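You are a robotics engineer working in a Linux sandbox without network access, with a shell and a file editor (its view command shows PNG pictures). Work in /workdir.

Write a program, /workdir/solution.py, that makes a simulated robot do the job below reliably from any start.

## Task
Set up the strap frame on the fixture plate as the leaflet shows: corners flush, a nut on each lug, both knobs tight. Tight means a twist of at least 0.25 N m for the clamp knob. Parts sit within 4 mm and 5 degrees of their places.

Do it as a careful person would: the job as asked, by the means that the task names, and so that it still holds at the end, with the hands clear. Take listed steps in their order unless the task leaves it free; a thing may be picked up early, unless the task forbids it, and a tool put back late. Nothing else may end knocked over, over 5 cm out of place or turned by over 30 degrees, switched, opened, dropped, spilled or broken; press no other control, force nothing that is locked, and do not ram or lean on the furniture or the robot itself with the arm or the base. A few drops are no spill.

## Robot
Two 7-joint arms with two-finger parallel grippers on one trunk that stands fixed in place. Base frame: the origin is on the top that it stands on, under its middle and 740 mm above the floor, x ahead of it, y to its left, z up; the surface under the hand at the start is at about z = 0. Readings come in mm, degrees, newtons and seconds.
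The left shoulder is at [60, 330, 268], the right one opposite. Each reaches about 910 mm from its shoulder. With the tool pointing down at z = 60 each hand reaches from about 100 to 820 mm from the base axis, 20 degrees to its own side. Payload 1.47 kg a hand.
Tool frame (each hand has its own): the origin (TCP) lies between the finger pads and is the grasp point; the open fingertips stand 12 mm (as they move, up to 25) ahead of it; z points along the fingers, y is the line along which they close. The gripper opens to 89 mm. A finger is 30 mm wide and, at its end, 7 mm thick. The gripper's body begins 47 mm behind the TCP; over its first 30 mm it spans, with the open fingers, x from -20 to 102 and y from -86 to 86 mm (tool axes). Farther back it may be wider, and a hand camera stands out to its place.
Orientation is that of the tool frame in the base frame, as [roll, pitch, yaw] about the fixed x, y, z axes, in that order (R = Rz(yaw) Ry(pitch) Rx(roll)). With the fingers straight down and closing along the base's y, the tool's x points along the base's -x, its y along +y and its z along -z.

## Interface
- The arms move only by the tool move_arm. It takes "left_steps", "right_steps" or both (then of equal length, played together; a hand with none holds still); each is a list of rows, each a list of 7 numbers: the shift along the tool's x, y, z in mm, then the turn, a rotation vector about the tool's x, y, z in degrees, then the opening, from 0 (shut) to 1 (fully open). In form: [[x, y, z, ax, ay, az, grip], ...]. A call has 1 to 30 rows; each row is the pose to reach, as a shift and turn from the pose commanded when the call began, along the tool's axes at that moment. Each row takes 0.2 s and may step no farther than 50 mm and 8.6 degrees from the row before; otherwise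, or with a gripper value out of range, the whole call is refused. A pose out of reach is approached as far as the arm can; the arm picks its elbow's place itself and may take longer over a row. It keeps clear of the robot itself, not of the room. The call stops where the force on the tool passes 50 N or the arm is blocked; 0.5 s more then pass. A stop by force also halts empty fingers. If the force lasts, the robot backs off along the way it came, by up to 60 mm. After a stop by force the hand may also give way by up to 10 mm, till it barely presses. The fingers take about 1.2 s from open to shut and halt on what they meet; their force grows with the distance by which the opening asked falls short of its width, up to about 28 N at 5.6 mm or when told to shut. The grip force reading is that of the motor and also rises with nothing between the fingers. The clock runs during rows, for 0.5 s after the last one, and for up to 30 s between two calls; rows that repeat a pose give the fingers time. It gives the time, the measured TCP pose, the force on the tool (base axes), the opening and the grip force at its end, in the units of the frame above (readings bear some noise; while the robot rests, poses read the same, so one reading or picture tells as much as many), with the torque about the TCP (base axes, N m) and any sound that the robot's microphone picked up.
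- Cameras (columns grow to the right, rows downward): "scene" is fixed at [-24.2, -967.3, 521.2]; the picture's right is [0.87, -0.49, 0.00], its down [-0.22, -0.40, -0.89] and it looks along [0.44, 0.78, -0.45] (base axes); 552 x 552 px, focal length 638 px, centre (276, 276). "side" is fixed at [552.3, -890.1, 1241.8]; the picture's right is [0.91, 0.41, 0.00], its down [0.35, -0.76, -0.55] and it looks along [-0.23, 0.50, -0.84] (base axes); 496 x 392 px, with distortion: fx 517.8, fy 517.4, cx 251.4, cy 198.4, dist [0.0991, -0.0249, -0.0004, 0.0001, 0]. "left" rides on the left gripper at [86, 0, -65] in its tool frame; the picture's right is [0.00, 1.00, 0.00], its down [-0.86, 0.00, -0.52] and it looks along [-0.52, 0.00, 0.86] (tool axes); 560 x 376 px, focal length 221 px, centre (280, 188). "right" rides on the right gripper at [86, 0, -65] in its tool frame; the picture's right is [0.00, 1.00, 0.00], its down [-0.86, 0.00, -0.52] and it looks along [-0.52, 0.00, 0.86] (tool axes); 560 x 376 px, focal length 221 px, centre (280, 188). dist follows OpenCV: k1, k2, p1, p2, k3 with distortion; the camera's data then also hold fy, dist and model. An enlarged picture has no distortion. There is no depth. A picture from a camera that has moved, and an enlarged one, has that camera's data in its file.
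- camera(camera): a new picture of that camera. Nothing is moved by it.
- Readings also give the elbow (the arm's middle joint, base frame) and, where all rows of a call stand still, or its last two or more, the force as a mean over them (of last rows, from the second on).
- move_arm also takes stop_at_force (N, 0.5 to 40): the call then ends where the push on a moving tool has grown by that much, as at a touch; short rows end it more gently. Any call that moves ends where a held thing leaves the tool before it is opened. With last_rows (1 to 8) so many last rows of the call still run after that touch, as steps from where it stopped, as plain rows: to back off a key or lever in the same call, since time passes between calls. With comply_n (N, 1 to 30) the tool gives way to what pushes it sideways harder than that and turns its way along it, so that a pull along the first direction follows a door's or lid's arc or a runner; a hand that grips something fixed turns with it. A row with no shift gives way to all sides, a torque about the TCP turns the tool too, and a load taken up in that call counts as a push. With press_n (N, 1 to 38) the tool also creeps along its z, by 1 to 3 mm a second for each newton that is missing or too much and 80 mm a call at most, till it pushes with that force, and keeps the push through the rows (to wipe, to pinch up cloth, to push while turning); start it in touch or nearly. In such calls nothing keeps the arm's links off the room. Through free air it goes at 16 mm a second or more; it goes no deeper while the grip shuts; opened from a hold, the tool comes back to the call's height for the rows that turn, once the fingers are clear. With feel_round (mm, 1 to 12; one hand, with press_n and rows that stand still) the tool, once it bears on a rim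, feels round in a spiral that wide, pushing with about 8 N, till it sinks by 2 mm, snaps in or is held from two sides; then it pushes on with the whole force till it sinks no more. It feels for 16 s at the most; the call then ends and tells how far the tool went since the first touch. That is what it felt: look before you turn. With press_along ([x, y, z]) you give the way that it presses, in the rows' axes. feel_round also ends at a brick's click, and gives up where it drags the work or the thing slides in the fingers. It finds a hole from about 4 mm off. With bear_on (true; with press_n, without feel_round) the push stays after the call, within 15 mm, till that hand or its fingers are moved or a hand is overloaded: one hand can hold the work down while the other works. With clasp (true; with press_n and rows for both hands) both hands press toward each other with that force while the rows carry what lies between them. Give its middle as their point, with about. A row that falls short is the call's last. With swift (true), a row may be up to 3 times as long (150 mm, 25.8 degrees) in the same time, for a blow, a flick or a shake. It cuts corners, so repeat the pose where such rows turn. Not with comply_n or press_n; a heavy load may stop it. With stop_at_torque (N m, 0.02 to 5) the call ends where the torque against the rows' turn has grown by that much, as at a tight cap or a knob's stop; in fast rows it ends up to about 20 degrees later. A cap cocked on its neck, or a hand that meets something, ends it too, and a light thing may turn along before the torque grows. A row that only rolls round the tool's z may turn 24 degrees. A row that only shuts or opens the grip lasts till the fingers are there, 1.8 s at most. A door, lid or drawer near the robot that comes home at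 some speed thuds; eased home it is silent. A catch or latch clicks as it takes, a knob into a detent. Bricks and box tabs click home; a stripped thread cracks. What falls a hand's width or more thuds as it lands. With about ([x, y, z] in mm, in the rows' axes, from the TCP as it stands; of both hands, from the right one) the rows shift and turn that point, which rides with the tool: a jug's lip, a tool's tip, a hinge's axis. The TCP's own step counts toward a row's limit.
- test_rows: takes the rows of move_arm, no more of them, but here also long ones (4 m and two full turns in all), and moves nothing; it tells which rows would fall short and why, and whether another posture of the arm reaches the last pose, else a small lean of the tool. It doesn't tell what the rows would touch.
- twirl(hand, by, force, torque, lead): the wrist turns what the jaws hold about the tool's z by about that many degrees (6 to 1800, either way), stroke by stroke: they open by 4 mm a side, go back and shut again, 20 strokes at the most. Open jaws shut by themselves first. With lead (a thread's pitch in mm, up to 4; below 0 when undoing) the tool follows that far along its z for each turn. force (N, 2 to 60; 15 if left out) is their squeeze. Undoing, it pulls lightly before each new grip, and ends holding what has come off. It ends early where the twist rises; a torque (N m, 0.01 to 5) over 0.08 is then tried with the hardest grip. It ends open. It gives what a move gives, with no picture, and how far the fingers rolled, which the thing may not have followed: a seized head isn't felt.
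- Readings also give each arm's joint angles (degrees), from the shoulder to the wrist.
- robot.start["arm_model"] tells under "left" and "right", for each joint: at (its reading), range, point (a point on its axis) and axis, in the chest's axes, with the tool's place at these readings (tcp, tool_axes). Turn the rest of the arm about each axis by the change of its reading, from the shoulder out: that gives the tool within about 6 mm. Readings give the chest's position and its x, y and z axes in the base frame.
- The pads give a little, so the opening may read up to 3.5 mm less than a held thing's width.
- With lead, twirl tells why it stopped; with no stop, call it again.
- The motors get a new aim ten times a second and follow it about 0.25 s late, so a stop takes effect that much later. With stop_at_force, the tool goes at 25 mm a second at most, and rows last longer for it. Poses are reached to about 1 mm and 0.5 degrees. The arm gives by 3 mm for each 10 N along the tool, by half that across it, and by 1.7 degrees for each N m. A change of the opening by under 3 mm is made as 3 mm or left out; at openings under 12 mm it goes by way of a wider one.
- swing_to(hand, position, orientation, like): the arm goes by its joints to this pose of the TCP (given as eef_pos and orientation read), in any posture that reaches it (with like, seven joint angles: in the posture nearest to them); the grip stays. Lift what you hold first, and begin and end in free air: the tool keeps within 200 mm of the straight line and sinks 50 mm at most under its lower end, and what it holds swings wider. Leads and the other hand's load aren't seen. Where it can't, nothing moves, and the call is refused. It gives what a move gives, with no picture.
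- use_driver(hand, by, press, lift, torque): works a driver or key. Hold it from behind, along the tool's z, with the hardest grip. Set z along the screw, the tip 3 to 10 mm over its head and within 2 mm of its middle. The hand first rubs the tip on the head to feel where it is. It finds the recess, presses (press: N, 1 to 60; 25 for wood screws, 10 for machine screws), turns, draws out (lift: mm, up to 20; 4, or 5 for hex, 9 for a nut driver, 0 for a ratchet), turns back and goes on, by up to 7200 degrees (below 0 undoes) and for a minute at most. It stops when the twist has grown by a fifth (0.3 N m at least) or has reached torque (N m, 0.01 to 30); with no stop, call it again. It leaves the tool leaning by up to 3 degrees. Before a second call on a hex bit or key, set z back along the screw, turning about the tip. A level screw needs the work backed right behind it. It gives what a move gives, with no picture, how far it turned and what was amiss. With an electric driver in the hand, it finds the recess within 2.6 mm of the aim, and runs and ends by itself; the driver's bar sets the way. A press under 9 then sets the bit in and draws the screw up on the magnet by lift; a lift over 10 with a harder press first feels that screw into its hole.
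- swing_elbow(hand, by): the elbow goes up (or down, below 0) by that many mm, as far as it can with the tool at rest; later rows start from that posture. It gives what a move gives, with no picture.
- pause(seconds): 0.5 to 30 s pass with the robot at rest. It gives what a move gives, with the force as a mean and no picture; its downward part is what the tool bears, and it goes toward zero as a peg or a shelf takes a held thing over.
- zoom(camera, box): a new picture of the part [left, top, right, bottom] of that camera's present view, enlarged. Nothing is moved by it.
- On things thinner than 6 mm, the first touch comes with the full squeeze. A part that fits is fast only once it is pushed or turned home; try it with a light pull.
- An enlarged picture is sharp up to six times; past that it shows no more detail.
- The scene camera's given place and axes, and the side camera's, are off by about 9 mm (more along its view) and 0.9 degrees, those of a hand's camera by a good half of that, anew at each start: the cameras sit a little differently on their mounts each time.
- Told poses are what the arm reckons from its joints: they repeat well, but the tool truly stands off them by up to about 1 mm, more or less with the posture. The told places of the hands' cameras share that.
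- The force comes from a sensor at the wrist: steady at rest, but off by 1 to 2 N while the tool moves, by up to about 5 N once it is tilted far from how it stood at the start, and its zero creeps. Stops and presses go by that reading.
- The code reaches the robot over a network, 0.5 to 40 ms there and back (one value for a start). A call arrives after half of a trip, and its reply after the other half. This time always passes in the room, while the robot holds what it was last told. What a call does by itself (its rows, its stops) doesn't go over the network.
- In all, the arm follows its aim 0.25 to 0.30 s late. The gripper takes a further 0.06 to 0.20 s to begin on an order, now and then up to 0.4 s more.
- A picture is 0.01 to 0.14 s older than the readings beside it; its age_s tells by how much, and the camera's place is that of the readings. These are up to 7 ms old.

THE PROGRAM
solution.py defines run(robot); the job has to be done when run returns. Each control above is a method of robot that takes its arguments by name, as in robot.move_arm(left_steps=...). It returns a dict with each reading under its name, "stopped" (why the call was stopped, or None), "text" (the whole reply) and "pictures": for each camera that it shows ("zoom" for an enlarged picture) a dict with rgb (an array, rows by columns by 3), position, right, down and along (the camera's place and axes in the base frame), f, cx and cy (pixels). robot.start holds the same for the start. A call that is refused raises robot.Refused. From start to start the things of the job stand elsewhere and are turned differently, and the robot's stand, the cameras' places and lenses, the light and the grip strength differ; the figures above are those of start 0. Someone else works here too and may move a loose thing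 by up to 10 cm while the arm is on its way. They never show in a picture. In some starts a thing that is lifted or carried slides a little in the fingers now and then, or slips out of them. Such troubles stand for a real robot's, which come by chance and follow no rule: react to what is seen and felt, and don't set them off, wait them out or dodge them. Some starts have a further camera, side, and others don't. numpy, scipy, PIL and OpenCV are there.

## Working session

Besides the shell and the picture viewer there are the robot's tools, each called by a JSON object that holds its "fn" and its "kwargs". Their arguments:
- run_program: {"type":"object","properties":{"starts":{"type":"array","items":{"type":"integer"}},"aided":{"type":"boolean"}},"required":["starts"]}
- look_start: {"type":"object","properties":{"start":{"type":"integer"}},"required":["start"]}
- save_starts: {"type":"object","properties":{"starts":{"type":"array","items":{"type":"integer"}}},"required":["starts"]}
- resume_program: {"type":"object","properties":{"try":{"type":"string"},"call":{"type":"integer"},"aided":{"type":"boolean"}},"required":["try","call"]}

Start 0 reads:
t: 0.0
left_eef_pos: [461.7, -33.6, 244.5]
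left_orientation: [-179.9, 0.0, -180.0]
left_contact_force: [0.0, 0.0, 0.0]
left_moment: [0.0, 0.0, 0.0]
left_grip_width: 88.8
left_grip_force: 0.1
left_joint angles: [31.8, 13.4, 11.6, 97.8, -2.8, 69.0, -135.9]
left_elbow: [155.1, 259.1, 541.0]
right_eef_pos: [436.1, -477.9, 285.3]
right_orientation: [180.0, 0.0, -180.0]
right_contact_force: [0.0, 0.0, 0.0]
right_moment: [0.0, 0.0, 0.0]
right_grip_width: 88.8
right_grip_force: 0.1
right_joint angles: [-71.3, -20.4, 43.2, 122.0, 14.5, 73.7, 145.9]
right_elbow: [73.1, -256.0, 556.1]
chest position: [-0.1, 0.1, 268.1]
chest axes: [[1.0, -0.0002, 0.0], [0.0002, 1.0, 0.0], [0.0, 0.0, 1.0]]
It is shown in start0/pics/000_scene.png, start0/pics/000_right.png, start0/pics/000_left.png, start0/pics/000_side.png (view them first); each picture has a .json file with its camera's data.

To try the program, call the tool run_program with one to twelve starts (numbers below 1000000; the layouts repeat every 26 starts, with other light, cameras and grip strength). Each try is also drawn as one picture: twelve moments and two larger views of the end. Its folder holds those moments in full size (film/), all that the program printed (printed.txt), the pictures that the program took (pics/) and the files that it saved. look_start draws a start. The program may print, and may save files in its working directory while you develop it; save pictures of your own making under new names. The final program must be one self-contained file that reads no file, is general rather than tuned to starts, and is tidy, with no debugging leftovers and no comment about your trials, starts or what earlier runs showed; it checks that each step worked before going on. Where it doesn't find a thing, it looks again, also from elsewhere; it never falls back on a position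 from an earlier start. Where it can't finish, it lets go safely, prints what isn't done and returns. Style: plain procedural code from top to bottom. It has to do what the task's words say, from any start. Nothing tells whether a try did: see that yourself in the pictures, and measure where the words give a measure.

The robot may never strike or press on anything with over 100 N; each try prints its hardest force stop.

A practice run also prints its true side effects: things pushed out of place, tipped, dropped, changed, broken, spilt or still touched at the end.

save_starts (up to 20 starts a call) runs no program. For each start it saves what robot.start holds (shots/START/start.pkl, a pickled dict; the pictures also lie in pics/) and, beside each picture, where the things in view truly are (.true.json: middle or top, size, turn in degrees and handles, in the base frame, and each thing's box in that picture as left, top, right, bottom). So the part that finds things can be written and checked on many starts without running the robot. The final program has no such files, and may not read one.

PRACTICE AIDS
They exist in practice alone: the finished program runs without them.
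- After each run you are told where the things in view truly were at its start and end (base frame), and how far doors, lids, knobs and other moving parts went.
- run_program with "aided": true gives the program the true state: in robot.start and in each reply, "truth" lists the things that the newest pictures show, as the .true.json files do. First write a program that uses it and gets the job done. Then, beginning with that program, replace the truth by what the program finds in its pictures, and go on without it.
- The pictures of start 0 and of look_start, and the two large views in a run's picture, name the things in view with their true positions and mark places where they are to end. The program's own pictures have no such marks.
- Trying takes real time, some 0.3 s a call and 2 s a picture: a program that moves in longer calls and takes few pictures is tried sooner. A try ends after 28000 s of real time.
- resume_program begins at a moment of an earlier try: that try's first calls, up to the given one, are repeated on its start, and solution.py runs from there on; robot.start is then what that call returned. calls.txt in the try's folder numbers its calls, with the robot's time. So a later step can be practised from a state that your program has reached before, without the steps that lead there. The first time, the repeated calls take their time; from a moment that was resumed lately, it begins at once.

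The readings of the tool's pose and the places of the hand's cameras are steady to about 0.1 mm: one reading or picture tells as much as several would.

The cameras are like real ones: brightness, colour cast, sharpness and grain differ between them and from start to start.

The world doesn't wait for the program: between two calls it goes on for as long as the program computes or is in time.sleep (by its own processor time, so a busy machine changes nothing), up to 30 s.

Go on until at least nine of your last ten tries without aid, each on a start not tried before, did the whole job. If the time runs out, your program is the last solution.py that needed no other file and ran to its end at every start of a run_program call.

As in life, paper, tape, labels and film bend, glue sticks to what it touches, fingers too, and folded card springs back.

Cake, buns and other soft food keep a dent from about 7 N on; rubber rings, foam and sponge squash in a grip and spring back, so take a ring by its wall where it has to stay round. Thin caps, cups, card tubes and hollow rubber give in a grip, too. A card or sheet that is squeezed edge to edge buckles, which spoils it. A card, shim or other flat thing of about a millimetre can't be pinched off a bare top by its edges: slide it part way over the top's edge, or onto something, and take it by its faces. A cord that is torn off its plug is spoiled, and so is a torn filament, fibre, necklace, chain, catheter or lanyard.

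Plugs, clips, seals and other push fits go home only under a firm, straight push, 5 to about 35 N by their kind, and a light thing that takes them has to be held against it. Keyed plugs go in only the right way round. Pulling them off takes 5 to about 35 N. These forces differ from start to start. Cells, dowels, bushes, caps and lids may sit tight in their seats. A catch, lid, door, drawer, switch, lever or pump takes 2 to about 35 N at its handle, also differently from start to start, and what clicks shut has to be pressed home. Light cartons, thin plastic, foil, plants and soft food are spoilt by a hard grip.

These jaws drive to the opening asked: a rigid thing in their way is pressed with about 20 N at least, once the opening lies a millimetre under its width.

```bash
cd /workdir; ls -laR . | head -60; cat start0/pics/*.json | head -150; nproc; python3 --version
```

```text
.:
total 16
drwxr-xr-x  4 agent agent 4096 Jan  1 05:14 .
drwxr-xr-x 22 root  root  4096 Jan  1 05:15 ..
drwxr-xr-x  2 agent agent 4096 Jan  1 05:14 pics
drwxr-xr-x  3 agent agent 4096 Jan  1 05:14 start0

./pics:
total 8
drwxr-xr-x 2 agent agent 4096 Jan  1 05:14 .
drwxr-xr-x 4 agent agent 4096 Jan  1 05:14 ..

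./start0:
total 12
drwxr-xr-x 3 agent agent 4096 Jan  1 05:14 .
drwxr-xr-x 4 agent agent 4096 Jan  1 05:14 ..
drwxr-xr-x 2 agent agent 4096 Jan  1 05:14 pics

./start0/pics:
total 1452
drwxr-xr-x 2 agent agent   4096 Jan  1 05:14 .
drwxr-xr-x 3 agent agent   4096 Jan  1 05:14 ..
-rw-r--r-- 1 agent agent    194 Jan  1  1970 000_left.json
-rw-r--r-- 1 agent agent 346235 Jan  1  1970 000_left.png
-rw-r--r-- 1 agent agent    193 Jan  1  1970 000_right.json
-rw-r--r-- 1 agent agent 335123 Jan  1  1970 000_right.png
-rw-r--r-- 1 agent agent    196 Jan  1  1970 000_scene.json
-rw-r--r-- 1 agent agent 482043 Jan  1  1970 000_scene.png
-rw-r--r-- 1 agent agent    274 Jan  1  1970 000_side.json
-rw-r--r-- 1 agent agent 291690 Jan  1  1970 000_side.png
{"position": [375.3, -33.2, 309.5], "right": [0.0014, 1.0, -0.0007], "down": [0.8555, -0.0008, 0.5178], "along": [0.5178, -0.0013, -0.8555], "f": 220.6, "cx": 280.0, "cy": 188.0, "age_s": 0.097}{"position": [350.5, -476.7, 350.2], "right": [0.0009, 1.0, 0.0012], "down": [0.8553, -0.0014, 0.5181], "along": [0.5181, 0.0006, -0.8553], "f": 220.6, "cx": 280.0, "cy": 188.0, "age_s": 0.067}{"position": [-24.2, -967.3, 521.2], "right": [0.8718, -0.4898, 0.0], "down": [-0.2227, -0.3964, -0.8907], "along": [0.4363, 0.7765, -0.4547], "f": 638.4, "cx": 276.0, "cy": 276.0, "age_s": 0.071}{"position": [552.3, -890.1, 1241.8], "right": [0.9101, 0.4144, 0.0], "down": [0.3467, -0.7612, -0.548], "along": [-0.2271, 0.4988, -0.8364], "f": 517.8, "cx": 251.4, "cy": 198.4, "fy": 517.4, "dist": [0.0991, -0.0249, -0.0004, 0.0001, 0], "model": "radial", "age_s": 0.096}2
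Python 3.13.15
```

View /workdir/start0/pics/000_scene.png

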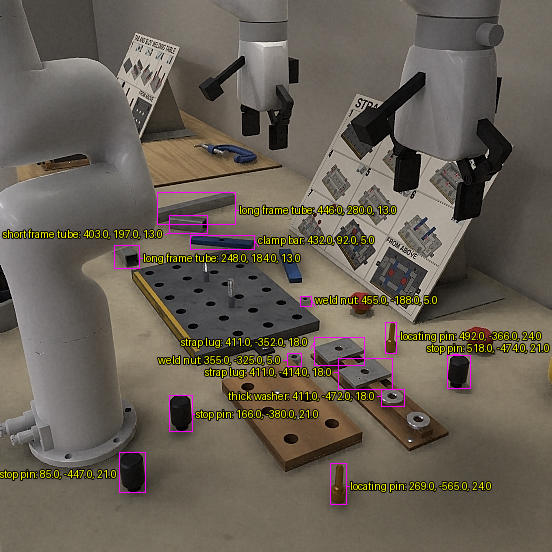

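View /workdir/start0/pics/000_right.png

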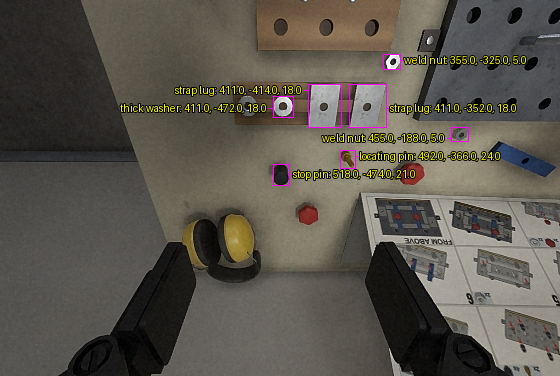

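View /workdir/start0/pics/000_left.png

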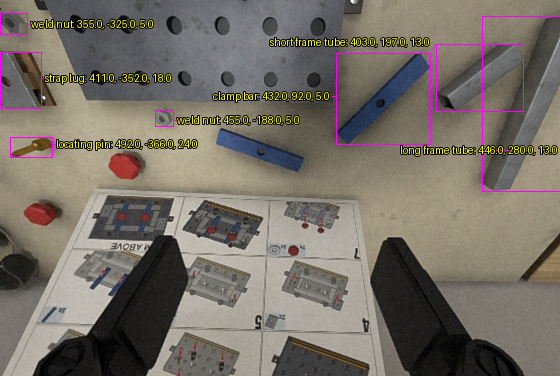

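View /workdir/start0/pics/000_side.png

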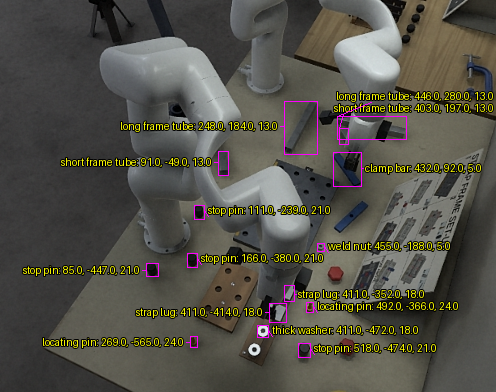

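{"fn": "save_starts", "kwargs": {"starts": [0,1,2,3,4,5,6,7,8,9,10,11,12]}}

```text
shots/0: start.pkl, pics/000_scene.true.json, pics/000_right.true.json, pics/000_left.true.json, pics/000_side.true.json
shots/1: start.pkl, pics/000_scene.true.json, pics/000_right.true.json, pics/000_left.true.json, pics/000_side.true.json
shots/2: start.pkl, pics/000_scene.true.json, pics/000_right.true.json, pics/000_left.true.json, pics/000_side.true.json
shots/3: start.pkl, pics/000_scene.true.json, pics/000_right.true.json, pics/000_left.true.json, pics/000_side.true.json
shots/4: start.pkl, pics/000_scene.true.json, pics/000_right.true.json, pics/000_left.true.json, pics/000_side.true.json
shots/5: start.pkl, pics/000_scene.true.json, pics/000_right.true.json, pics/000_left.true.json, pics/000_side.true.json
shots/6: start.pkl, pics/000_scene.true.json, pics/000_right.true.json, pics/000_left.true.json, pics/000_side.true.json
shots/7: start.pkl, pics/000_scene.true.json, pics/000_right.true.json, pics/000_left.true.json, pics/000_side.true.json
shots/8: start.pkl, pics/000_scene.true.json, pics/000_right.true.json, pics/000_left.true.json, pics/000_side.true.json
shots/9: start.pkl, pics/000_scene.true.json, pics/000_right.true.json, pics/000_left.true.json, pics/000_side.true.json
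shots/10: start.pkl, pics/000_scene.true.json, pics/000_right.true.json, pics/000_left.true.json, pics/000_side.true.json
shots/11: start.pkl, pics/000_scene.true.json, pics/000_right.true.json, pics/000_left.true.json, pics/000_side.true.json
shots/12: start.pkl, pics/000_scene.true.json, pics/000_right.true.json, pics/000_left.true.json, pics/000_side.true.json
```

```bash
cd /workdir; ls -R shots | head -40; cat shots/0/pics/*scene*.true.json; python3 -c "
import pickle
d=pickle.load(open('shots/0/start.pkl','rb'))
for k,v in d.items():
    if k!='pictures': print(k, v)
print({k:{a:(b if a!='rgb' else b.shape) for a,b in v.items()} for k,v in d['pictures'].items()})
"; pip list 2>/dev/null; free -g
```

```text
shots:
0
1
10
11
12
2
3
4
5
6
7
8
9

shots/0:
pics
start.pkl

shots/0/pics:
000_left.json
000_left.png
000_left.true.json
000_right.json
000_right.png
000_right.true.json
000_scene.json
000_scene.png
000_scene.true.json
000_side.json
000_side.png
000_side.true.json

shots/1:
pics
start.pkl

shots/1/pics:
000_left.json
000_left.png
{"time_s": 0.0, "things": [{"name": "stop pin", "centre": [518.0, -474.0, 21.0], "size": [25.0, 25.0, 42.0], "yaw": 152.0, "tilt": 0, "foot_top_z": [0.0, 42.0], "box": [447, 355, 470, 388]}, {"name": "stop pin", "centre": [166.0, -380.0, 21.0], "size": [25.0, 25.0, 42.0], "yaw": 32.0, "tilt": 0, "foot_top_z": [0.0, 42.0], "box": [169, 395, 192, 431]}, {"name": "stop pin", "centre": [111.0, -239.0, 21.0], "size": [25.0, 25.0, 42.0], "yaw": -64.0, "tilt": 0, "foot_top_z": [0.0, 42.0]}, {"name": "stop pin", "centre": [85.0, -447.0, 21.0], "size": [25.0, 25.0, 42.0], "yaw": -146.0, "tilt": 0, "foot_top_z": [0.0, 42.0], "box": [119, 452, 145, 492]}, {"name": "locating pin", "centre": [269.0, -565.0, 24.0], "size": [16.0, 16.0, 48.0], "yaw":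 -17.0, "tilt": 0, "foot_top_z": [0.0, 48.0], "box": [330, 463, 346, 504]}, {"name": "strap lug", "centre": [411.0, -352.0, 18.0], "size": [40.0, 58.0, 6.0], "yaw": -90.0, "tilt": 0, "foot_top_z": [15.0, 21.0], "box": [314, 337, 364, 365]}, {"name": "weld nut", "centre": [355.0, -325.0, 5.0], "size": [17.0, 20.0, 9.0], "yaw": 120.0, "tilt": 0, "foot_top_z": [0.0, 9.0], "box": [287, 353, 301, 366]}, {"name": "long frame tube", "centre": [248.0, 184.0, 13.0], "size": [208.0, 25.0, 25.0], "yaw": -90.0, "tilt": 0, "foot_top_z": [0.0, 25.0], "box": [114, 245, 139, 268]}, {"name": "short frame tube", "centre": [403.0, 197.0, 13.0], "size": [25.0, 72.0, 25.0], "yaw": 45.0, "tilt": 0, "foot_top_z": [0.0, 25.0], "box": [169, 215, 207, 233]}, {"name": "clamp bar", "centre": [432.0, 92.0, 5.0], "size": [22.0, 124.0, 10.0], "yaw": 50.0, "tilt": 0, "foot_top_z": [0.0, 10.0], "box": [190, 235, 254, 249]}, {"name": "thick washer", "centre": [411.0, -472.0, 18.0], "size": [28.0, 28.0, 5.0], "yaw": -90.0, "tilt": 0, "foot_top_z": [15.0, 20.0], "box": [381, 389, 404, 406]}, {"name": "locating pin", "centre": [492.0, -366.0, 24.0], "size": [16.0, 16.0, 48.0], "yaw": -65.0, "tilt": 0, "foot_top_z": [0.0, 48.0], "box": [385, 322, 396, 353]}, {"name": "strap lug", "centre": [411.0, -414.0, 18.0], "size": [40.0, 58.0, 6.0], "yaw": -90.0, "tilt": 0, "foot_top_z": [15.0, 21.0], "box": [338, 358, 392, 389]}, {"name": "weld nut", "centre": [455.0, -188.0, 5.0], "size": [17.0, 20.0, 9.0], "yaw": -83.0, "tilt": 0, "foot_top_z": [0.0, 9.0], "box": [300, 296, 311, 306]}, {"name": "long frame tube", "centre": [446.0, 280.0, 13.0], "size": [208.0, 25.0, 25.0], "yaw": -172.0, "tilt": 0, "foot_top_z": [0.0, 25.0], "box": [157, 192, 235, 224]}, {"name": "short frame tube", "centre": [91.0, -49.0, 13.0], "size":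 [25.0, 72.0, 25.0], "yaw": -149.0, "tilt": 0, "foot_top_z": [0.0, 25.0]}]}stopped None
text t: 0.0
left_eef_pos: [461.7, -33.6, 244.5]
left_orientation: [-179.9, 0.0, -180.0]
left_contact_force: [0.0, 0.0, 0.0]
left_moment: [0.0, 0.0, 0.0]
left_grip_width: 88.8
left_grip_force: 0.1
left_joint angles: [31.8, 13.4, 11.6, 97.8, -2.8, 69.0, -135.9]
left_elbow: [155.1, 259.1, 541.0]
right_eef_pos: [436.1, -477.9, 285.3]
right_orientation: [180.0, 0.0, -180.0]
right_contact_force: [0.0, 0.0, 0.0]
right_moment: [0.0, 0.0, 0.0]
right_grip_width: 88.8
right_grip_force: 0.1
right_joint angles: [-71.3, -20.4, 43.2, 122.0, 14.5, 73.7, 145.9]
right_elbow: [73.1, -256.0, 556.1]
chest position: [-0.1, 0.1, 268.1]
chest axes: [[1.0, -0.0002, 0.0], [0.0002, 1.0, 0.0], [0.0, 0.0, 1.0]]
t 0.0
left_eef_pos [461.7, -33.6, 244.5]
left_orientation [-179.9, 0.0, -180.0]
left_contact_force [0.0, 0.0, 0.0]
left_moment [0.0, 0.0, 0.0]
left_grip_width 88.8
left_grip_force 0.1
left_joint angles [31.8, 13.4, 11.6, 97.8, -2.8, 69.0, -135.9]
left_elbow [155.1, 259.1, 541.0]
right_eef_pos [436.1, -477.9, 285.3]
right_orientation [180.0, 0.0, -180.0]
right_contact_force [0.0, 0.0, 0.0]
right_moment [0.0, 0.0, 0.0]
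right_grip_width 88.8
right_grip_force 0.1
right_joint angles [-71.3, -20.4, 43.2, 122.0, 14.5, 73.7, 145.9]
right_elbow [73.1, -256.0, 556.1]
chest position [-0.1, 0.1, 268.1]
chest axes [[1.0, -0.0002, 0.0], [0.0002, 1.0, 0.0], [0.0, 0.0, 1.0]]
arm_model {'left': {'at': [31.77, 13.42, 11.61, 97.81, -2.83, 68.96, -135.91], 'range': [[-175.0, 175.0], [-116.0, 118.0], [-175.0, 175.0], [-3.0, 181.0], [-175.0, 175.0], [-95.0, 178.0], [-175.0, 175.0]], 'point': [[60.0, 330.0, 0.0], [60.0, 330.0, 0.0], [117.8, 294.2, 285.0], [154.8, 258.9, 273.1], [407.0, 19.8, 223.0], [407.0, 19.8, 223.0], [461.7, -33.2, 126.1]], 'axis': [[0.0, 0.0, -1.0], [0.5266, 0.8501, 0.0], [-0.1973, 0.1222, -0.9727], [0.6822, 0.7296, -0.0467], [-0.6707, 0.65, 0.3574], [0.6958, 0.7183, -0.0006], [-0.0008, 0.0016, 1.0]], 'slides': [False, False, False, False, False, False, False], 'tcp': [461.8, -33.5, -23.7], 'tool_axes': [[-1.0, 0.0, -0.0008], [0.0, 1.0, -0.0016], [0.0008, -0.0016, -1.0]]}, 'right': {'at': [-71.26, -20.44, 43.18, 121.99, 14.46, 73.69, 145.91], 'range': [[-175.0, 175.0], [-116.0, 118.0], [-175.0, 175.0], [-3.0, 181.0], [-175.0, 175.0], [-95.0, 178.0], [-175.0, 175.0]], 'point': [[60.0, -330.0, 0.0], [60.0, -330.0, 0.0], [27.1, -233.1, 274.6], [72.7, -255.5, 288.0], [373.3, -435.4, 264.0], [373.3, -435.4, 264.0], [436.3, -478.0, 167.0]], 'axis': [[0.0, 0.0, 1.0], [0.947, 0.3213, 0.0], [-0.1122, 0.3308, 0.937], [0.4845, 0.8415, -0.239], [0.7953, -0.5375, -0.2804], [0.5601, 0.8284, 0.0007], [0.0008, 0.0003, -1.0]], 'slides': [False, False, False, False, False, False, False], 'tcp': [436.4, -477.9, 17.2], 'tool_axes': [[-1.0, -0.0004, -0.0008], [-0.0004, 1.0, 0.0003], [0.0008, 0.0003, -1.0]]}}
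{'scene': {'position': array([ -24.2, -967.3,  521.2]), 'right': array([ 0.8718, -0.4898,  0.    ]), 'down': array([-0.2227, -0.3964, -0.8907]), 'along': array([ 0.4363,  0.7765, -0.4547]), 'f': 638.4, 'cx': 276.0, 'cy': 276.0, 'age_s': 0.071, 'rgb': (552, 552, 3)}, 'right': {'position': array([ 350.5, -476.7,  350.2]), 'right': array([9.0e-04, 1.0e+00, 1.2e-03]), 'down': array([ 0.8553, -0.0014,  0.5181]), 'along': array([ 5.181e-01,  6.000e-04, -8.553e-01]), 'f': 220.6, 'cx': 280.0, 'cy': 188.0, 'age_s': 0.067, 'rgb': (376, 560, 3)}, 'left': {'position': array([375.3, -33.2, 309.5]), 'right': array([ 1.4e-03,  1.0e+00, -7.0e-04]), 'down': array([ 8.555e-01, -8.000e-04,  5.178e-01]), 'along': array([ 0.5178, -0.0013, -0.8555]), 'f': 220.6, 'cx': 280.0, 'cy': 188.0, 'age_s': 0.097, 'rgb': (376, 560, 3)}, 'side': {'position': array([ 552.3, -890.1, 1241.8]), 'right': array([0.9101, 0.4144, 0.    ]), 'down': array([ 0.3467, -0.7612, -0.548 ]), 'along': array([-0.2271,  0.4988, -0.8364]), 'f': 517.8, 'cx': 251.4, 'cy': 198.4, 'fy': 517.4, 'dist': array([ 0.0991, -0.0249, -0.0004,  0.0001,  0.    ]), 'model': 'radial', 'age_s': 0.096, 'rgb': (392, 496, 3)}}
               total        used        free      shared  buff/cache   available
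Mem:               3           0           3           0           0           3
Swap:              0           0           0
```

View /workdir/m1.png

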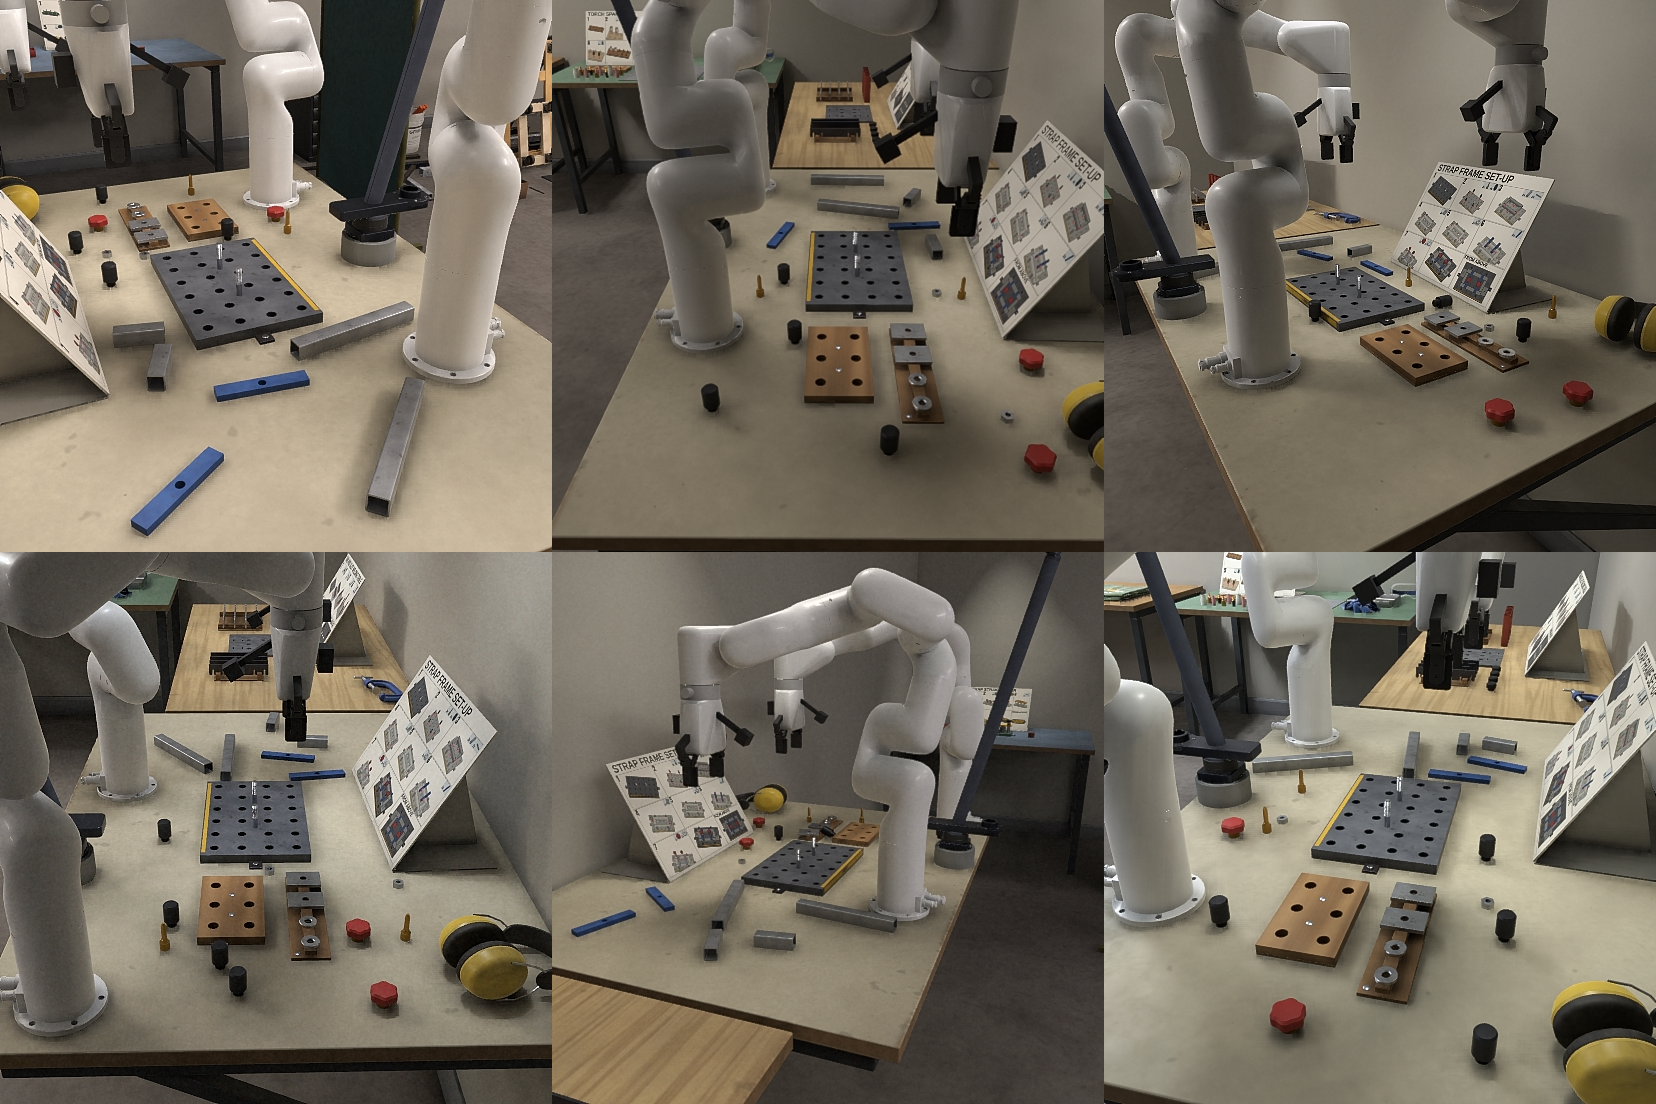

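View /workdir/m2.png

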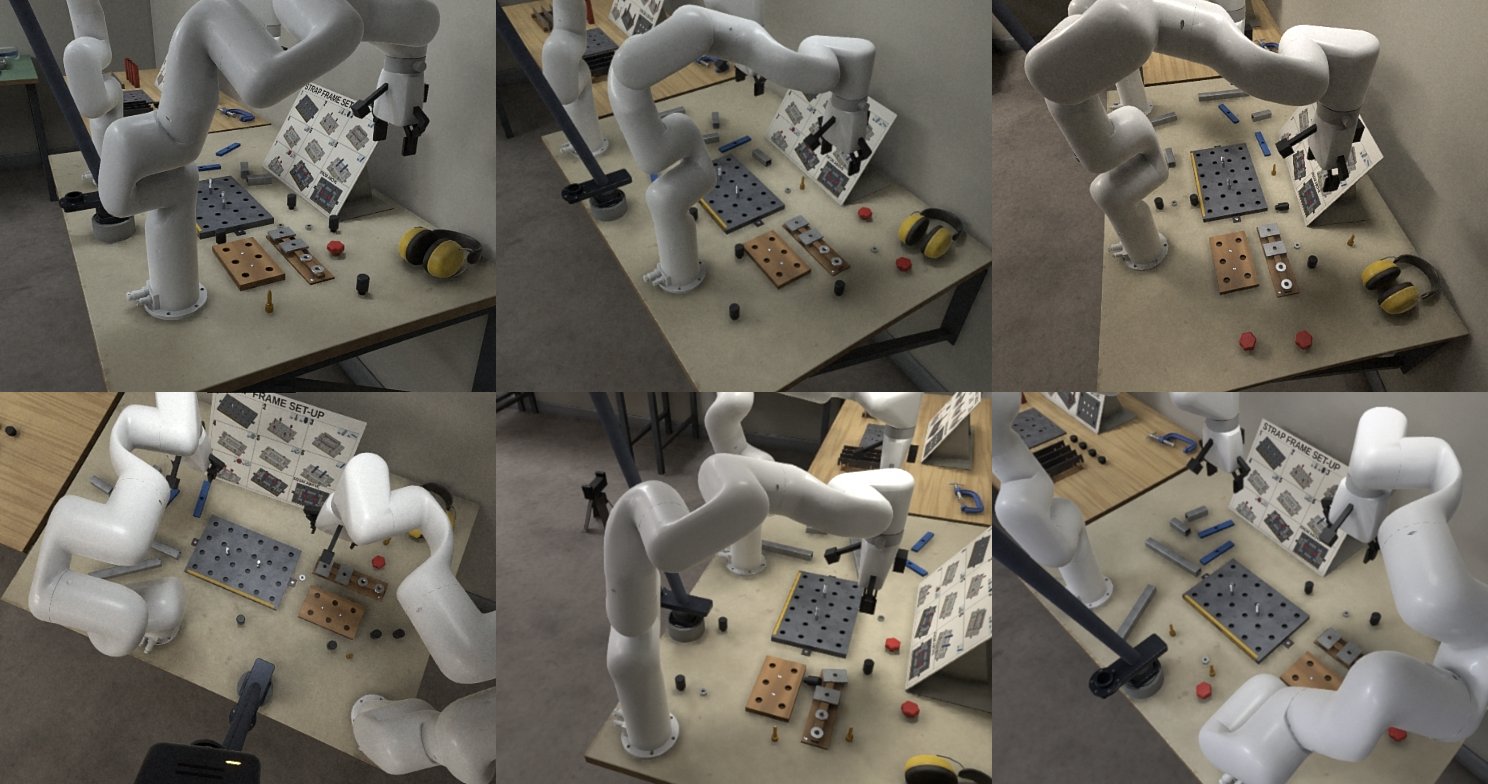

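```bash
cd /workdir; python3 - <<'E'
import json,glob
for s in range(13):
    th={}
    for f in glob.glob(f'shots/{s}/pics/*.true.json'):
        for t in json.load(open(f))['things']:
            th[(t['name'],tuple(t['centre']))]=t
    print('==',s)
    for k in sorted(th):
        t=th[k]; print('  ',t['name'],t['centre'],t['size'],t['yaw'],t['tilt'],{a:b for a,b in t.items() if a not in('name','centre','size','yaw','tilt','box','foot_top_z')})
    if s>3: break
E
cat > solution.py <<'E'
import numpy as np
from scipy.spatial.transform import Rotation as Rot
def run(robot):
    print(robot.start.get('truth'))
    R=Rot.from_euler('xyz',[180,0,180],degrees=True)
    # left hand: look at leaflet
    Rt=Rot.from_euler('y',-15,degrees=True)*R
    r=robot.swing_to(hand='left',position=[480,-80,300],orientation=list(Rt.as_euler('xyz',degrees=True)))
    print(r['text'])
    r=robot.camera(camera='left')
    print(r['text'])
    for box in ([130,120,430,376],):
        r=robot.zoom(camera='left',box=box)
        print(r['text'],r['pictures']['zoom']['rgb'].shape)
E
```

```text
== 0
   clamp bar [432.0, 92.0, 5.0] [22.0, 124.0, 10.0] 50.0 0 {}
   locating pin [269.0, -565.0, 24.0] [16.0, 16.0, 48.0] -17.0 0 {}
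   locating pin [492.0, -366.0, 24.0] [16.0, 16.0, 48.0] -65.0 0 {}
   long frame tube [248.0, 184.0, 13.0] [208.0, 25.0, 25.0] -90.0 0 {}
   long frame tube [446.0, 280.0, 13.0] [208.0, 25.0, 25.0] -172.0 0 {}
   short frame tube [91.0, -49.0, 13.0] [25.0, 72.0, 25.0] -149.0 0 {}
   short frame tube [403.0, 197.0, 13.0] [25.0, 72.0, 25.0] 45.0 0 {}
   stop pin [85.0, -447.0, 21.0] [25.0, 25.0, 42.0] -146.0 0 {}
   stop pin [111.0, -239.0, 21.0] [25.0, 25.0, 42.0] -64.0 0 {}
   stop pin [166.0, -380.0, 21.0] [25.0, 25.0, 42.0] 32.0 0 {}
   stop pin [518.0, -474.0, 21.0] [25.0, 25.0, 42.0] 152.0 0 {}
   strap lug [411.0, -414.0, 18.0] [40.0, 58.0, 6.0] -90.0 0 {}
   strap lug [411.0, -352.0, 18.0] [40.0, 58.0, 6.0] -90.0 0 {}
   thick washer [411.0, -472.0, 18.0] [28.0, 28.0, 5.0] -90.0 0 {}
   weld nut [355.0, -325.0, 5.0] [17.0, 20.0, 9.0] 120.0 0 {}
   weld nut [455.0, -188.0, 5.0] [17.0, 20.0, 9.0] -83.0 0 {}
== 1
   clamp bar [470.0, 426.0, 5.0] [22.0, 124.0, 10.0] -56.0 0 {}
   locating pin [98.0, -151.0, 24.0] [16.0, 16.0, 48.0] 178.0 0 {}
   locating pin [216.0, -437.0, 24.0] [16.0, 16.0, 48.0] 120.0 0 {}
   long frame tube [156.0, 233.0, 13.0] [208.0, 25.0, 25.0] -172.0 0 {}
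   long frame tube [222.0, 457.0, 13.0] [208.0, 25.0, 25.0] 47.0 0 {}
   short frame tube [442.0, 215.0, 13.0] [25.0, 72.0, 25.0] -22.0 0 {}
   short frame tube [451.0, 126.0, 13.0] [25.0, 72.0, 25.0] -103.0 0 {}
   stop pin [218.0, -167.0, 21.0] [25.0, 25.0, 42.0] -52.0 0 {}
   stop pin [414.0, -461.0, 21.0] [25.0, 25.0, 42.0] -54.0 0 {}
   stop pin [461.0, -63.0, 21.0] [25.0, 25.0, 42.0] 127.0 0 {}
   stop pin [498.0, -216.0, 21.0] [25.0, 25.0, 42.0] -63.0 0 {}
   strap lug [361.0, -264.0, 18.0] [40.0, 58.0, 6.0] -90.0 0 {}
   strap lug [361.0, -202.0, 18.0] [40.0, 58.0, 6.0] -90.0 0 {}
   thick washer [361.0, -322.0, 18.0] [28.0, 28.0, 5.0] -90.0 0 {}
   weld nut [386.0, -148.0, 5.0] [17.0, 20.0, 9.0] -168.0 0 {}
   weld nut [449.0, -180.0, 5.0] [17.0, 20.0, 9.0] -116.0 0 {}
== 2
   clamp bar [479.0, 83.0, 5.0] [22.0, 124.0, 10.0] -85.0 0 {}
   locating pin [141.0, -217.0, 24.0] [16.0, 16.0, 48.0] -128.0 0 {}
   locating pin [530.0, -223.0, 24.0] [16.0, 16.0, 48.0] -178.0 0 {}
   long frame tube [324.0, 361.0, 13.0] [208.0, 25.0, 25.0] -2.0 0 {}
   long frame tube [346.0, 166.0, 13.0] [208.0, 25.0, 25.0] -14.0 0 {}
   short frame tube [493.0, 237.0, 13.0] [25.0, 72.0, 25.0] -27.0 0 {}
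   short frame tube [506.0, -37.0, 13.0] [25.0, 72.0, 25.0] -177.0 0 {}
   stop pin [104.0, -518.0, 21.0] [25.0, 25.0, 42.0] 0.0 0 {}
   stop pin [184.0, -169.0, 21.0] [25.0, 25.0, 42.0] -10.0 0 {}
   stop pin [217.0, -360.0, 21.0] [25.0, 25.0, 42.0] 127.0 0 {}
   stop pin [357.0, -595.0, 21.0] [25.0, 25.0, 42.0] 90.0 0 {}
   strap lug [411.0, -414.0, 18.0] [40.0, 58.0, 6.0] -90.0 0 {}
   strap lug [411.0, -352.0, 18.0] [40.0, 58.0, 6.0] -90.0 0 {}
   thick washer [411.0, -472.0, 18.0] [28.0, 28.0, 5.0] -90.0 0 {}
   weld nut [485.0, -211.0, 5.0] [17.0, 20.0, 9.0] 123.0 0 {}
   weld nut [533.0, -534.0, 5.0] [17.0, 20.0, 9.0] -142.0 0 {}
== 3
   clamp bar [406.0, 223.0, 5.0] [22.0, 124.0, 10.0] 20.0 0 {}
   locating pin [491.0, -125.0, 24.0] [16.0, 16.0, 48.0] 72.0 0 {}
   locating pin [627.0, -435.0, 24.0] [16.0, 16.0, 48.0] 44.0 0 {}
   long frame tube [103.0, 218.0, 13.0] [208.0, 25.0, 25.0] -166.0 0 {}
   long frame tube [410.0, 337.0, 13.0] [208.0, 25.0, 25.0] 178.0 0 {}
   short frame tube [161.0, 19.0, 13.0] [25.0, 72.0, 25.0] -175.0 0 {}
   short frame tube [526.0, 173.0, 13.0] [25.0, 72.0, 25.0] -81.0 0 {}
   stop pin [111.0, -186.0, 21.0] [25.0, 25.0, 42.0] 93.0 0 {}
   stop pin [216.0, -196.0, 21.0] [25.0, 25.0, 42.0] -44.0 0 {}
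   stop pin [474.0, -273.0, 12.0] [25.0, 25.0, 42.0] 86.0 90 {}
   stop pin [496.0, -479.0, 21.0] [25.0, 25.0, 42.0] -11.0 0 {}
   strap lug [411.0, -414.0, 18.0] [40.0, 58.0, 6.0] -90.0 0 {}
   strap lug [411.0, -352.0, 18.0] [40.0, 58.0, 6.0] -90.0 0 {}
   thick washer [411.0, -472.0, 18.0] [28.0, 28.0, 5.0] -90.0 0 {}
   weld nut [154.0, -180.0, 5.0] [17.0, 20.0, 9.0] -126.0 0 {}
   weld nut [478.0, -411.0, 5.0] [17.0, 20.0, 9.0] -22.0 0 {}
== 4
   clamp bar [410.0, 484.0, 5.0] [22.0, 124.0, 10.0] 77.0 0 {}
   locating pin [191.0, -212.0, 24.0] [16.0, 16.0, 48.0] 116.0 0 {}
   locating pin [561.0, -196.0, 24.0] [16.0, 16.0, 48.0] -167.0 0 {}
   long frame tube [166.0, 490.0, 13.0] [208.0, 25.0, 25.0] 128.0 0 {}
   long frame tube [272.0, 470.0, 13.0] [208.0, 25.0, 25.0] -92.0 0 {}
   short frame tube [381.0, 682.0, 13.0] [25.0, 72.0, 25.0] -10.0 0 {}
   short frame tube [473.0, 556.0, 13.0] [25.0, 72.0, 25.0] 85.0 0 {}
   stop pin [161.0, 113.0, 21.0] [25.0, 25.0, 42.0] -100.0 0 {}
   stop pin [196.0, -153.0, 21.0] [25.0, 25.0, 42.0] -138.0 0 {}
   stop pin [276.0, -256.0, 21.0] [25.0, 25.0, 42.0] 94.0 0 {}
   stop pin [303.0, -314.0, 21.0] [25.0, 25.0, 42.0] -65.0 0 {}
   strap lug [411.0, -114.0, 18.0] [40.0, 58.0, 6.0] -90.0 0 {}
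   strap lug [411.0, -52.0, 18.0] [40.0, 58.0, 6.0] -90.0 0 {}
   thick washer [411.0, -172.0, 18.0] [28.0, 28.0, 5.0] -90.0 0 {}
   weld nut [355.0, -3.0, 5.0] [17.0, 20.0, 9.0] 115.0 0 {}
   weld nut [576.0, -49.0, 5.0] [17.0, 20.0, 9.0] -68.0 0 {}
```

{"fn": "run_program", "kwargs": {"starts": [0], "aided": true}}

```text
start 0: the program ran to its end; ended at 1 s after 3 calls; force stops 0; side effects: none; picture: runs/002_start0/film.png
truly, at the start (base frame, mm): stop pin middle [518.0, -474.0, 21.0], turned 152.0 degrees; stop pin middle [166.0, -380.0, 21.0], turned 32.0 degrees; stop pin middle [111.0, -239.0, 21.0], turned -64.0 degrees; stop pin middle [85.0, -447.0, 21.0], turned -146.0 degrees; locating pin middle [269.0, -565.0, 24.0], turned -17.0 degrees; strap lug middle [411.0, -352.0, 18.0], turned -90.0 degrees; weld nut middle [355.0, -325.0, 5.0], turned 120.0 degrees; long frame tube middle [248.0, 184.0, 13.0], turned -90.0 degrees; short frame tube middle [403.0, 197.0, 13.0], turned 45.0 degrees; clamp bar middle [432.0, 92.0, 5.0], turned 50.0 degrees; thick washer middle [411.0, -472.0, 18.0], turned -90.0 degrees; locating pin middle [492.0, -366.0, 24.0], turned -65.0 degrees; strap lug middle [411.0, -414.0, 18.0], turned -90.0 degrees; weld nut middle [455.0, -188.0, 5.0], turned -83.0 degrees; long frame tube middle [446.0, 280.0, 13.0], turned -172.0 degrees; short frame tube middle [91.0, -49.0, 13.0], turned -149.0 degrees
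truly, at the end (base frame, mm): stop pin middle [518.0, -474.0, 21.0], turned 152.0 degrees; stop pin middle [166.0, -380.0, 21.0], turned 32.0 degrees; stop pin middle [111.0, -239.0, 21.0], turned -64.0 degrees; stop pin middle [85.0, -447.0, 21.0], turned -146.0 degrees; locating pin middle [269.0, -565.0, 24.0], turned -17.0 degrees; strap lug middle [411.0, -352.0, 18.0], turned -90.0 degrees; weld nut middle [355.0, -325.0, 5.0], turned 120.0 degrees; long frame tube middle [248.0, 184.0, 13.0], turned -90.0 degrees; short frame tube middle [403.0, 197.0, 13.0], turned 45.0 degrees; clamp bar middle [432.0, 92.0, 5.0], turned 50.0 degrees; thick washer middle [411.0, -472.0, 18.0], turned -90.0 degrees; locating pin middle [492.0, -366.0, 24.0], turned -65.0 degrees; strap lug middle [411.0, -414.0, 18.0], turned -90.0 degrees; weld nut middle [455.0, -188.0, 5.0], turned -83.0 degrees; long frame tube middle [446.0, 280.0, 13.0], turned -172.0 degrees; short frame tube middle [91.0, -49.0, 13.0], turned -149.0 degrees
.0, 21.0], 'size': [25.0, 25.0, 42.0], 'yaw': -146.0, 'tilt': 0, 'foot_top_z': [0.0, 42.0]}, {'name': 'locating pin', 'centre': [269.0, -565.0, 24.0], 'size': [16.0, 16.0, 48.0], 'yaw': -17.0, 'tilt': 0, 'foot_top_z': [0.0, 48.0]}, {'name': 'strap lug', 'centre': [411.0, -352.0, 18.0], 'size': [40.0, 58.0, 6.0], 'yaw': -90.0, 'tilt': 0, 'foot_top_z': [15.0, 21.0]}, {'name': 'weld nut', 'centre': [355.0, -325.0, 5.0], 'size': [17.0, 20.0, 9.0], 'yaw': 120.0, 'tilt': 0, 'foot_top_z': [0.0, 9.0]}, {'name': 'long frame tube', 'centre': [248.0, 184.0, 13.0], 'size': [208.0, 25.0, 25.0], 'yaw': -90.0, 'tilt': 0, 'foot_top_z': [0.0, 25.0]}, {'name': 'short frame tube', 'centre': [403.0, 197.0, 13.0], 'size': [25.0, 72.0, 25.0], 'yaw': 45.0, 'tilt': 0, 'foot_top_z':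 [0.0, 25.0]}, {'name': 'clamp bar', 'centre': [432.0, 92.0, 5.0], 'size': [22.0, 124.0, 10.0], 'yaw': 50.0, 'tilt': 0, 'foot_top_z': [0.0, 10.0]}, {'name': 'thick washer', 'centre': [411.0, -472.0, 18.0], 'size': [28.0, 28.0, 5.0], 'yaw': -90.0, 'tilt': 0, 'foot_top_z': [15.0, 20.0]}, {'name': 'locating pin', 'centre': [492.0, -366.0, 24.0], 'size': [16.0, 16.0, 48.0], 'yaw': -65.0, 'tilt': 0, 'foot_top_z': [0.0, 48.0]}, {'name': 'strap lug', 'centre': [411.0, -414.0, 18.0], 'size': [40.0, 58.0, 6.0], 'yaw': -90.0, 'tilt': 0, 'foot_top_z': [15.0, 21.0]}, {'name': 'weld nut', 'centre': [455.0, -188.0, 5.0], 'size': [17.0, 20.0, 9.0], 'yaw': -83.0, 'tilt': 0, 'foot_top_z': [0.0, 9.0]}, {'name': 'long frame tube', 'centre': [446.0, 280.0, 13.0], 'size': [208.0, 25.0, 25.0], 'yaw': -172.0, 'tilt': 0, 'foot_top_z': [0.0, 25.0]}, {'name': 'short frame tube', 'centre': [91.0, -49.0, 13.0], 'size': [25.0, 72.0, 25.0], 'yaw': -149.0, 'tilt': 0, 'foot_top_z': [0.0, 25.0]}]
t: 1.0
left_eef_pos: [480.9, -79.2, 300.2]
left_orientation: [-180.0, 14.8, -179.8]
left_contact_force: [0.8, -0.1, -0.2]
left_moment: [0.03, 0.09, 0.0]
left_grip_width: 88.8
left_grip_force: 0.1
left_joint angles: [37.5, 13.5, 12.2, 91.7, -15.4, 66.1, -125.4]
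left_elbow: [147.1, 249.0, 541.0]
right_eef_pos: [436.1, -478.0, 285.3]
right_orientation: [180.0, 0.0, -180.0]
right_contact_force: [0.0, 0.0, 0.0]
right_moment: [0.02, 0.0, 0.0]
right_grip_width: 88.8
right_grip_force: 0.0
right_joint angles: [-71.3, -20.5, 43.2, 122.0, 14.5, 73.7, 145.9]
right_elbow: [73.1, -255.1, 555.9]
chest position: [-0.1, 0.1, 268.1]
chest axes: [[1.0, 0.0, 0.0], [0.0, 1.0, 0.0], [0.0, 0.0, 1.0]]
taken
1.47 times; it has an f, cx and cy of its own (376, 560, 3)
```

```bash
cd /workdir; ls -R runs; cat runs/002_start0/calls.txt; cat runs/002_start0/pics/*.json
```

```text
runs:
002_start0

runs/002_start0:
calls.txt
film
film.png
pics
printed.txt
solution.py

runs/002_start0/film:
00_0s.png
01_0s.png
02_0s.png
03_0s.png
04_0s.png
05_0s.png
06_1s.png
07_1s.png
08_1s.png
09_1s.png
10_1s.png
11_1s.png

runs/002_start0/pics:
000_left.json
000_left.png
000_right.json
000_right.png
000_scene.json
000_scene.png
000_side.json
000_side.png
002_left.json
002_left.png
003_zoom.json
003_zoom.png
1 1.0 s swing_to
2 1.1 s camera
3 1.1 s zoom
{"position": [375.3, -33.2, 309.5], "right": [0.0014, 1.0, -0.0007], "down": [0.8555, -0.0008, 0.5178], "along": [0.5178, -0.0013, -0.8555], "f": 220.6, "cx": 280.0, "cy": 188.0, "age_s": 0.097}{"position": [350.5, -476.7, 350.2], "right": [0.0009, 1.0, 0.0012], "down": [0.8553, -0.0014, 0.5181], "along": [0.5181, 0.0006, -0.8553], "f": 220.6, "cx": 280.0, "cy": 188.0, "age_s": 0.067}{"position": [-24.2, -967.3, 521.2], "right": [0.8718, -0.4898, 0.0], "down": [-0.2227, -0.3964, -0.8907], "along": [0.4363, 0.7765, -0.4547], "f": 638.4, "cx": 276.0, "cy": 276.0, "age_s": 0.071}{"position": [552.3, -890.1, 1241.8], "right": [0.9101, 0.4144, 0.0], "down": [0.3467, -0.7612, -0.548], "along": [-0.2271, 0.4988, -0.8364], "f":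 517.8, "cx": 251.4, "cy": 198.4, "fy": 517.4, "dist": [0.0991, -0.0249, -0.0004, 0.0001, 0], "model": "radial", "age_s": 0.096}{"position": [380.6, -79.8, 341.2], "right": [-0.0009, 1.0, 0.0022], "down": [0.6944, -0.001, 0.7196], "along": [0.7196, 0.0021, -0.6944], "f": 220.6, "cx": 280.0, "cy": 188.0, "age_s": 0.095}{"position": [380.4, -80.0, 341.2], "right": [-0.0002, 1.0, 0.0024], "down": [0.6942, -0.0016, 0.7198], "along": [0.7198, 0.0018, -0.6942], "f": 324.0, "cx": 280.0, "cy": 99.9, "age_s": 0.078}
```

View /workdir/runs/002_start0/film.png

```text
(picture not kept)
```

```bash
cd /workdir; python3 -c "
from PIL import Image
a=Image.open('runs/002_start0/pics/002_left.png').rotate(180);b=Image.open('runs/002_start0/pics/003_zoom.png').rotate(180)
M=Image.new('RGB',(1120,376));M.paste(a,(0,0));M.paste(b,(560,0));M.save('m1.png')"
```

```text
(no output)
```

View /workdir/m1.png

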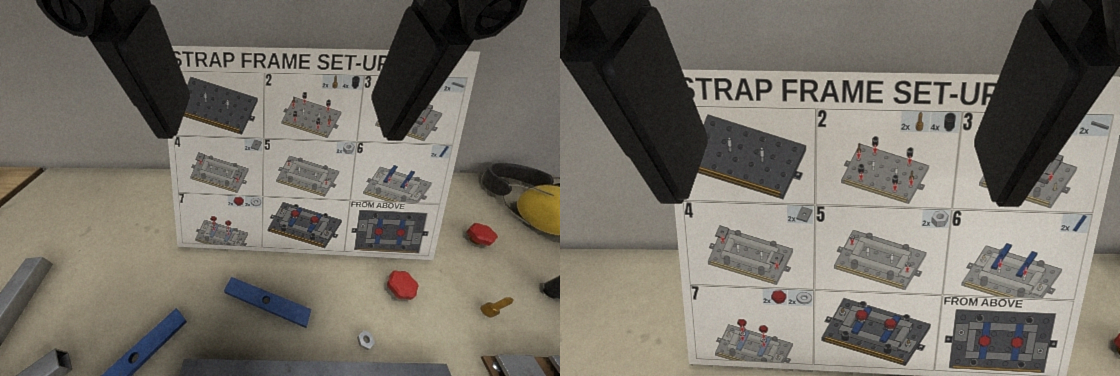

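```bash
cd /workdir; cat > solution.py <<'E'
import numpy as np
from scipy.spatial.transform import Rotation as Rot
def run(robot):
    R=Rot.from_euler('xyz',[180,0,180],degrees=True)
    Rt=Rot.from_euler('y',-40,degrees=True)*R
    r=robot.swing_to(hand='left',position=[540,-120,330],orientation=list(Rt.as_euler('xyz',degrees=True)))
    r=robot.pause(seconds=0.5)
    r=robot.camera(camera='left')
    for j in range(3):
      for i in range(3):
        x=130+i*100;y=20+j*85
        r=robot.zoom(camera='left',box=[x-15,y-5,x+125,y+90])
E
```

```text
(no output)
```

{"fn": "run_program", "kwargs": {"starts": [0]}}

```text
start 0: the program ran to its end; ended at 3 s after 12 calls; force stops 0; side effects: none; picture: runs/003_start0/film.png
truly, at the start (base frame, mm): stop pin middle [518.0, -474.0, 21.0], turned 152.0 degrees; stop pin middle [166.0, -380.0, 21.0], turned 32.0 degrees; stop pin middle [111.0, -239.0, 21.0], turned -64.0 degrees; stop pin middle [85.0, -447.0, 21.0], turned -146.0 degrees; locating pin middle [269.0, -565.0, 24.0], turned -17.0 degrees; strap lug middle [411.0, -352.0, 18.0], turned -90.0 degrees; weld nut middle [355.0, -325.0, 5.0], turned 120.0 degrees; long frame tube middle [248.0, 184.0, 13.0], turned -90.0 degrees; short frame tube middle [403.0, 197.0, 13.0], turned 45.0 degrees; clamp bar middle [432.0, 92.0, 5.0], turned 50.0 degrees; thick washer middle [411.0, -472.0, 18.0], turned -90.0 degrees; locating pin middle [492.0, -366.0, 24.0], turned -65.0 degrees; strap lug middle [411.0, -414.0, 18.0], turned -90.0 degrees; weld nut middle [455.0, -188.0, 5.0], turned -83.0 degrees; long frame tube middle [446.0, 280.0, 13.0], turned -172.0 degrees; short frame tube middle [91.0, -49.0, 13.0], turned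 -149.0 degrees
truly, at the end (base frame, mm): stop pin middle [518.0, -474.0, 21.0], turned 152.0 degrees; stop pin middle [166.0, -380.0, 21.0], turned 32.0 degrees; stop pin middle [111.0, -239.0, 21.0], turned -64.0 degrees; stop pin middle [85.0, -447.0, 21.0], turned -146.0 degrees; locating pin middle [269.0, -565.0, 24.0], turned -17.0 degrees; strap lug middle [411.0, -352.0, 18.0], turned -90.0 degrees; weld nut middle [355.0, -325.0, 5.0], turned 120.0 degrees; long frame tube middle [248.0, 184.0, 13.0], turned -90.0 degrees; short frame tube middle [403.0, 197.0, 13.0], turned 45.0 degrees; clamp bar middle [432.0, 92.0, 5.0], turned 50.0 degrees; thick washer middle [411.0, -472.0, 18.0], turned -90.0 degrees; locating pin middle [492.0, -366.0, 24.0], turned -65.0 degrees; strap lug middle [411.0, -414.0, 18.0], turned -90.0 degrees; weld nut middle [455.0, -188.0, 5.0], turned -83.0 degrees; long frame tube middle [446.0, 280.0, 13.0], turned -172.0 degrees; short frame tube middle [91.0, -49.0, 13.0], turned -149.0 degrees
```

```bash
cd /workdir; ls runs/003_start0/pics; python3 -c "
from PIL import Image
import glob
fs=sorted(glob.glob('runs/003_start0/pics/*zoom.png'))
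M=Image.new('RGB',(1680,376*3))
for k,f in enumerate(fs): M.paste(Image.open(f),((k%3)*560,(k//3)*376))
M.rotate(180).save('m1.png')"
```

```text
000_left.json
000_left.png
000_right.json
000_right.png
000_scene.json
000_scene.png
000_side.json
000_side.png
003_left.json
003_left.png
004_zoom.json
004_zoom.png
005_zoom.json
005_zoom.png
006_zoom.json
006_zoom.png
007_zoom.json
007_zoom.png
008_zoom.json
008_zoom.png
009_zoom.json
009_zoom.png
010_zoom.json
010_zoom.png
011_zoom.json
011_zoom.png
012_zoom.json
012_zoom.png
```

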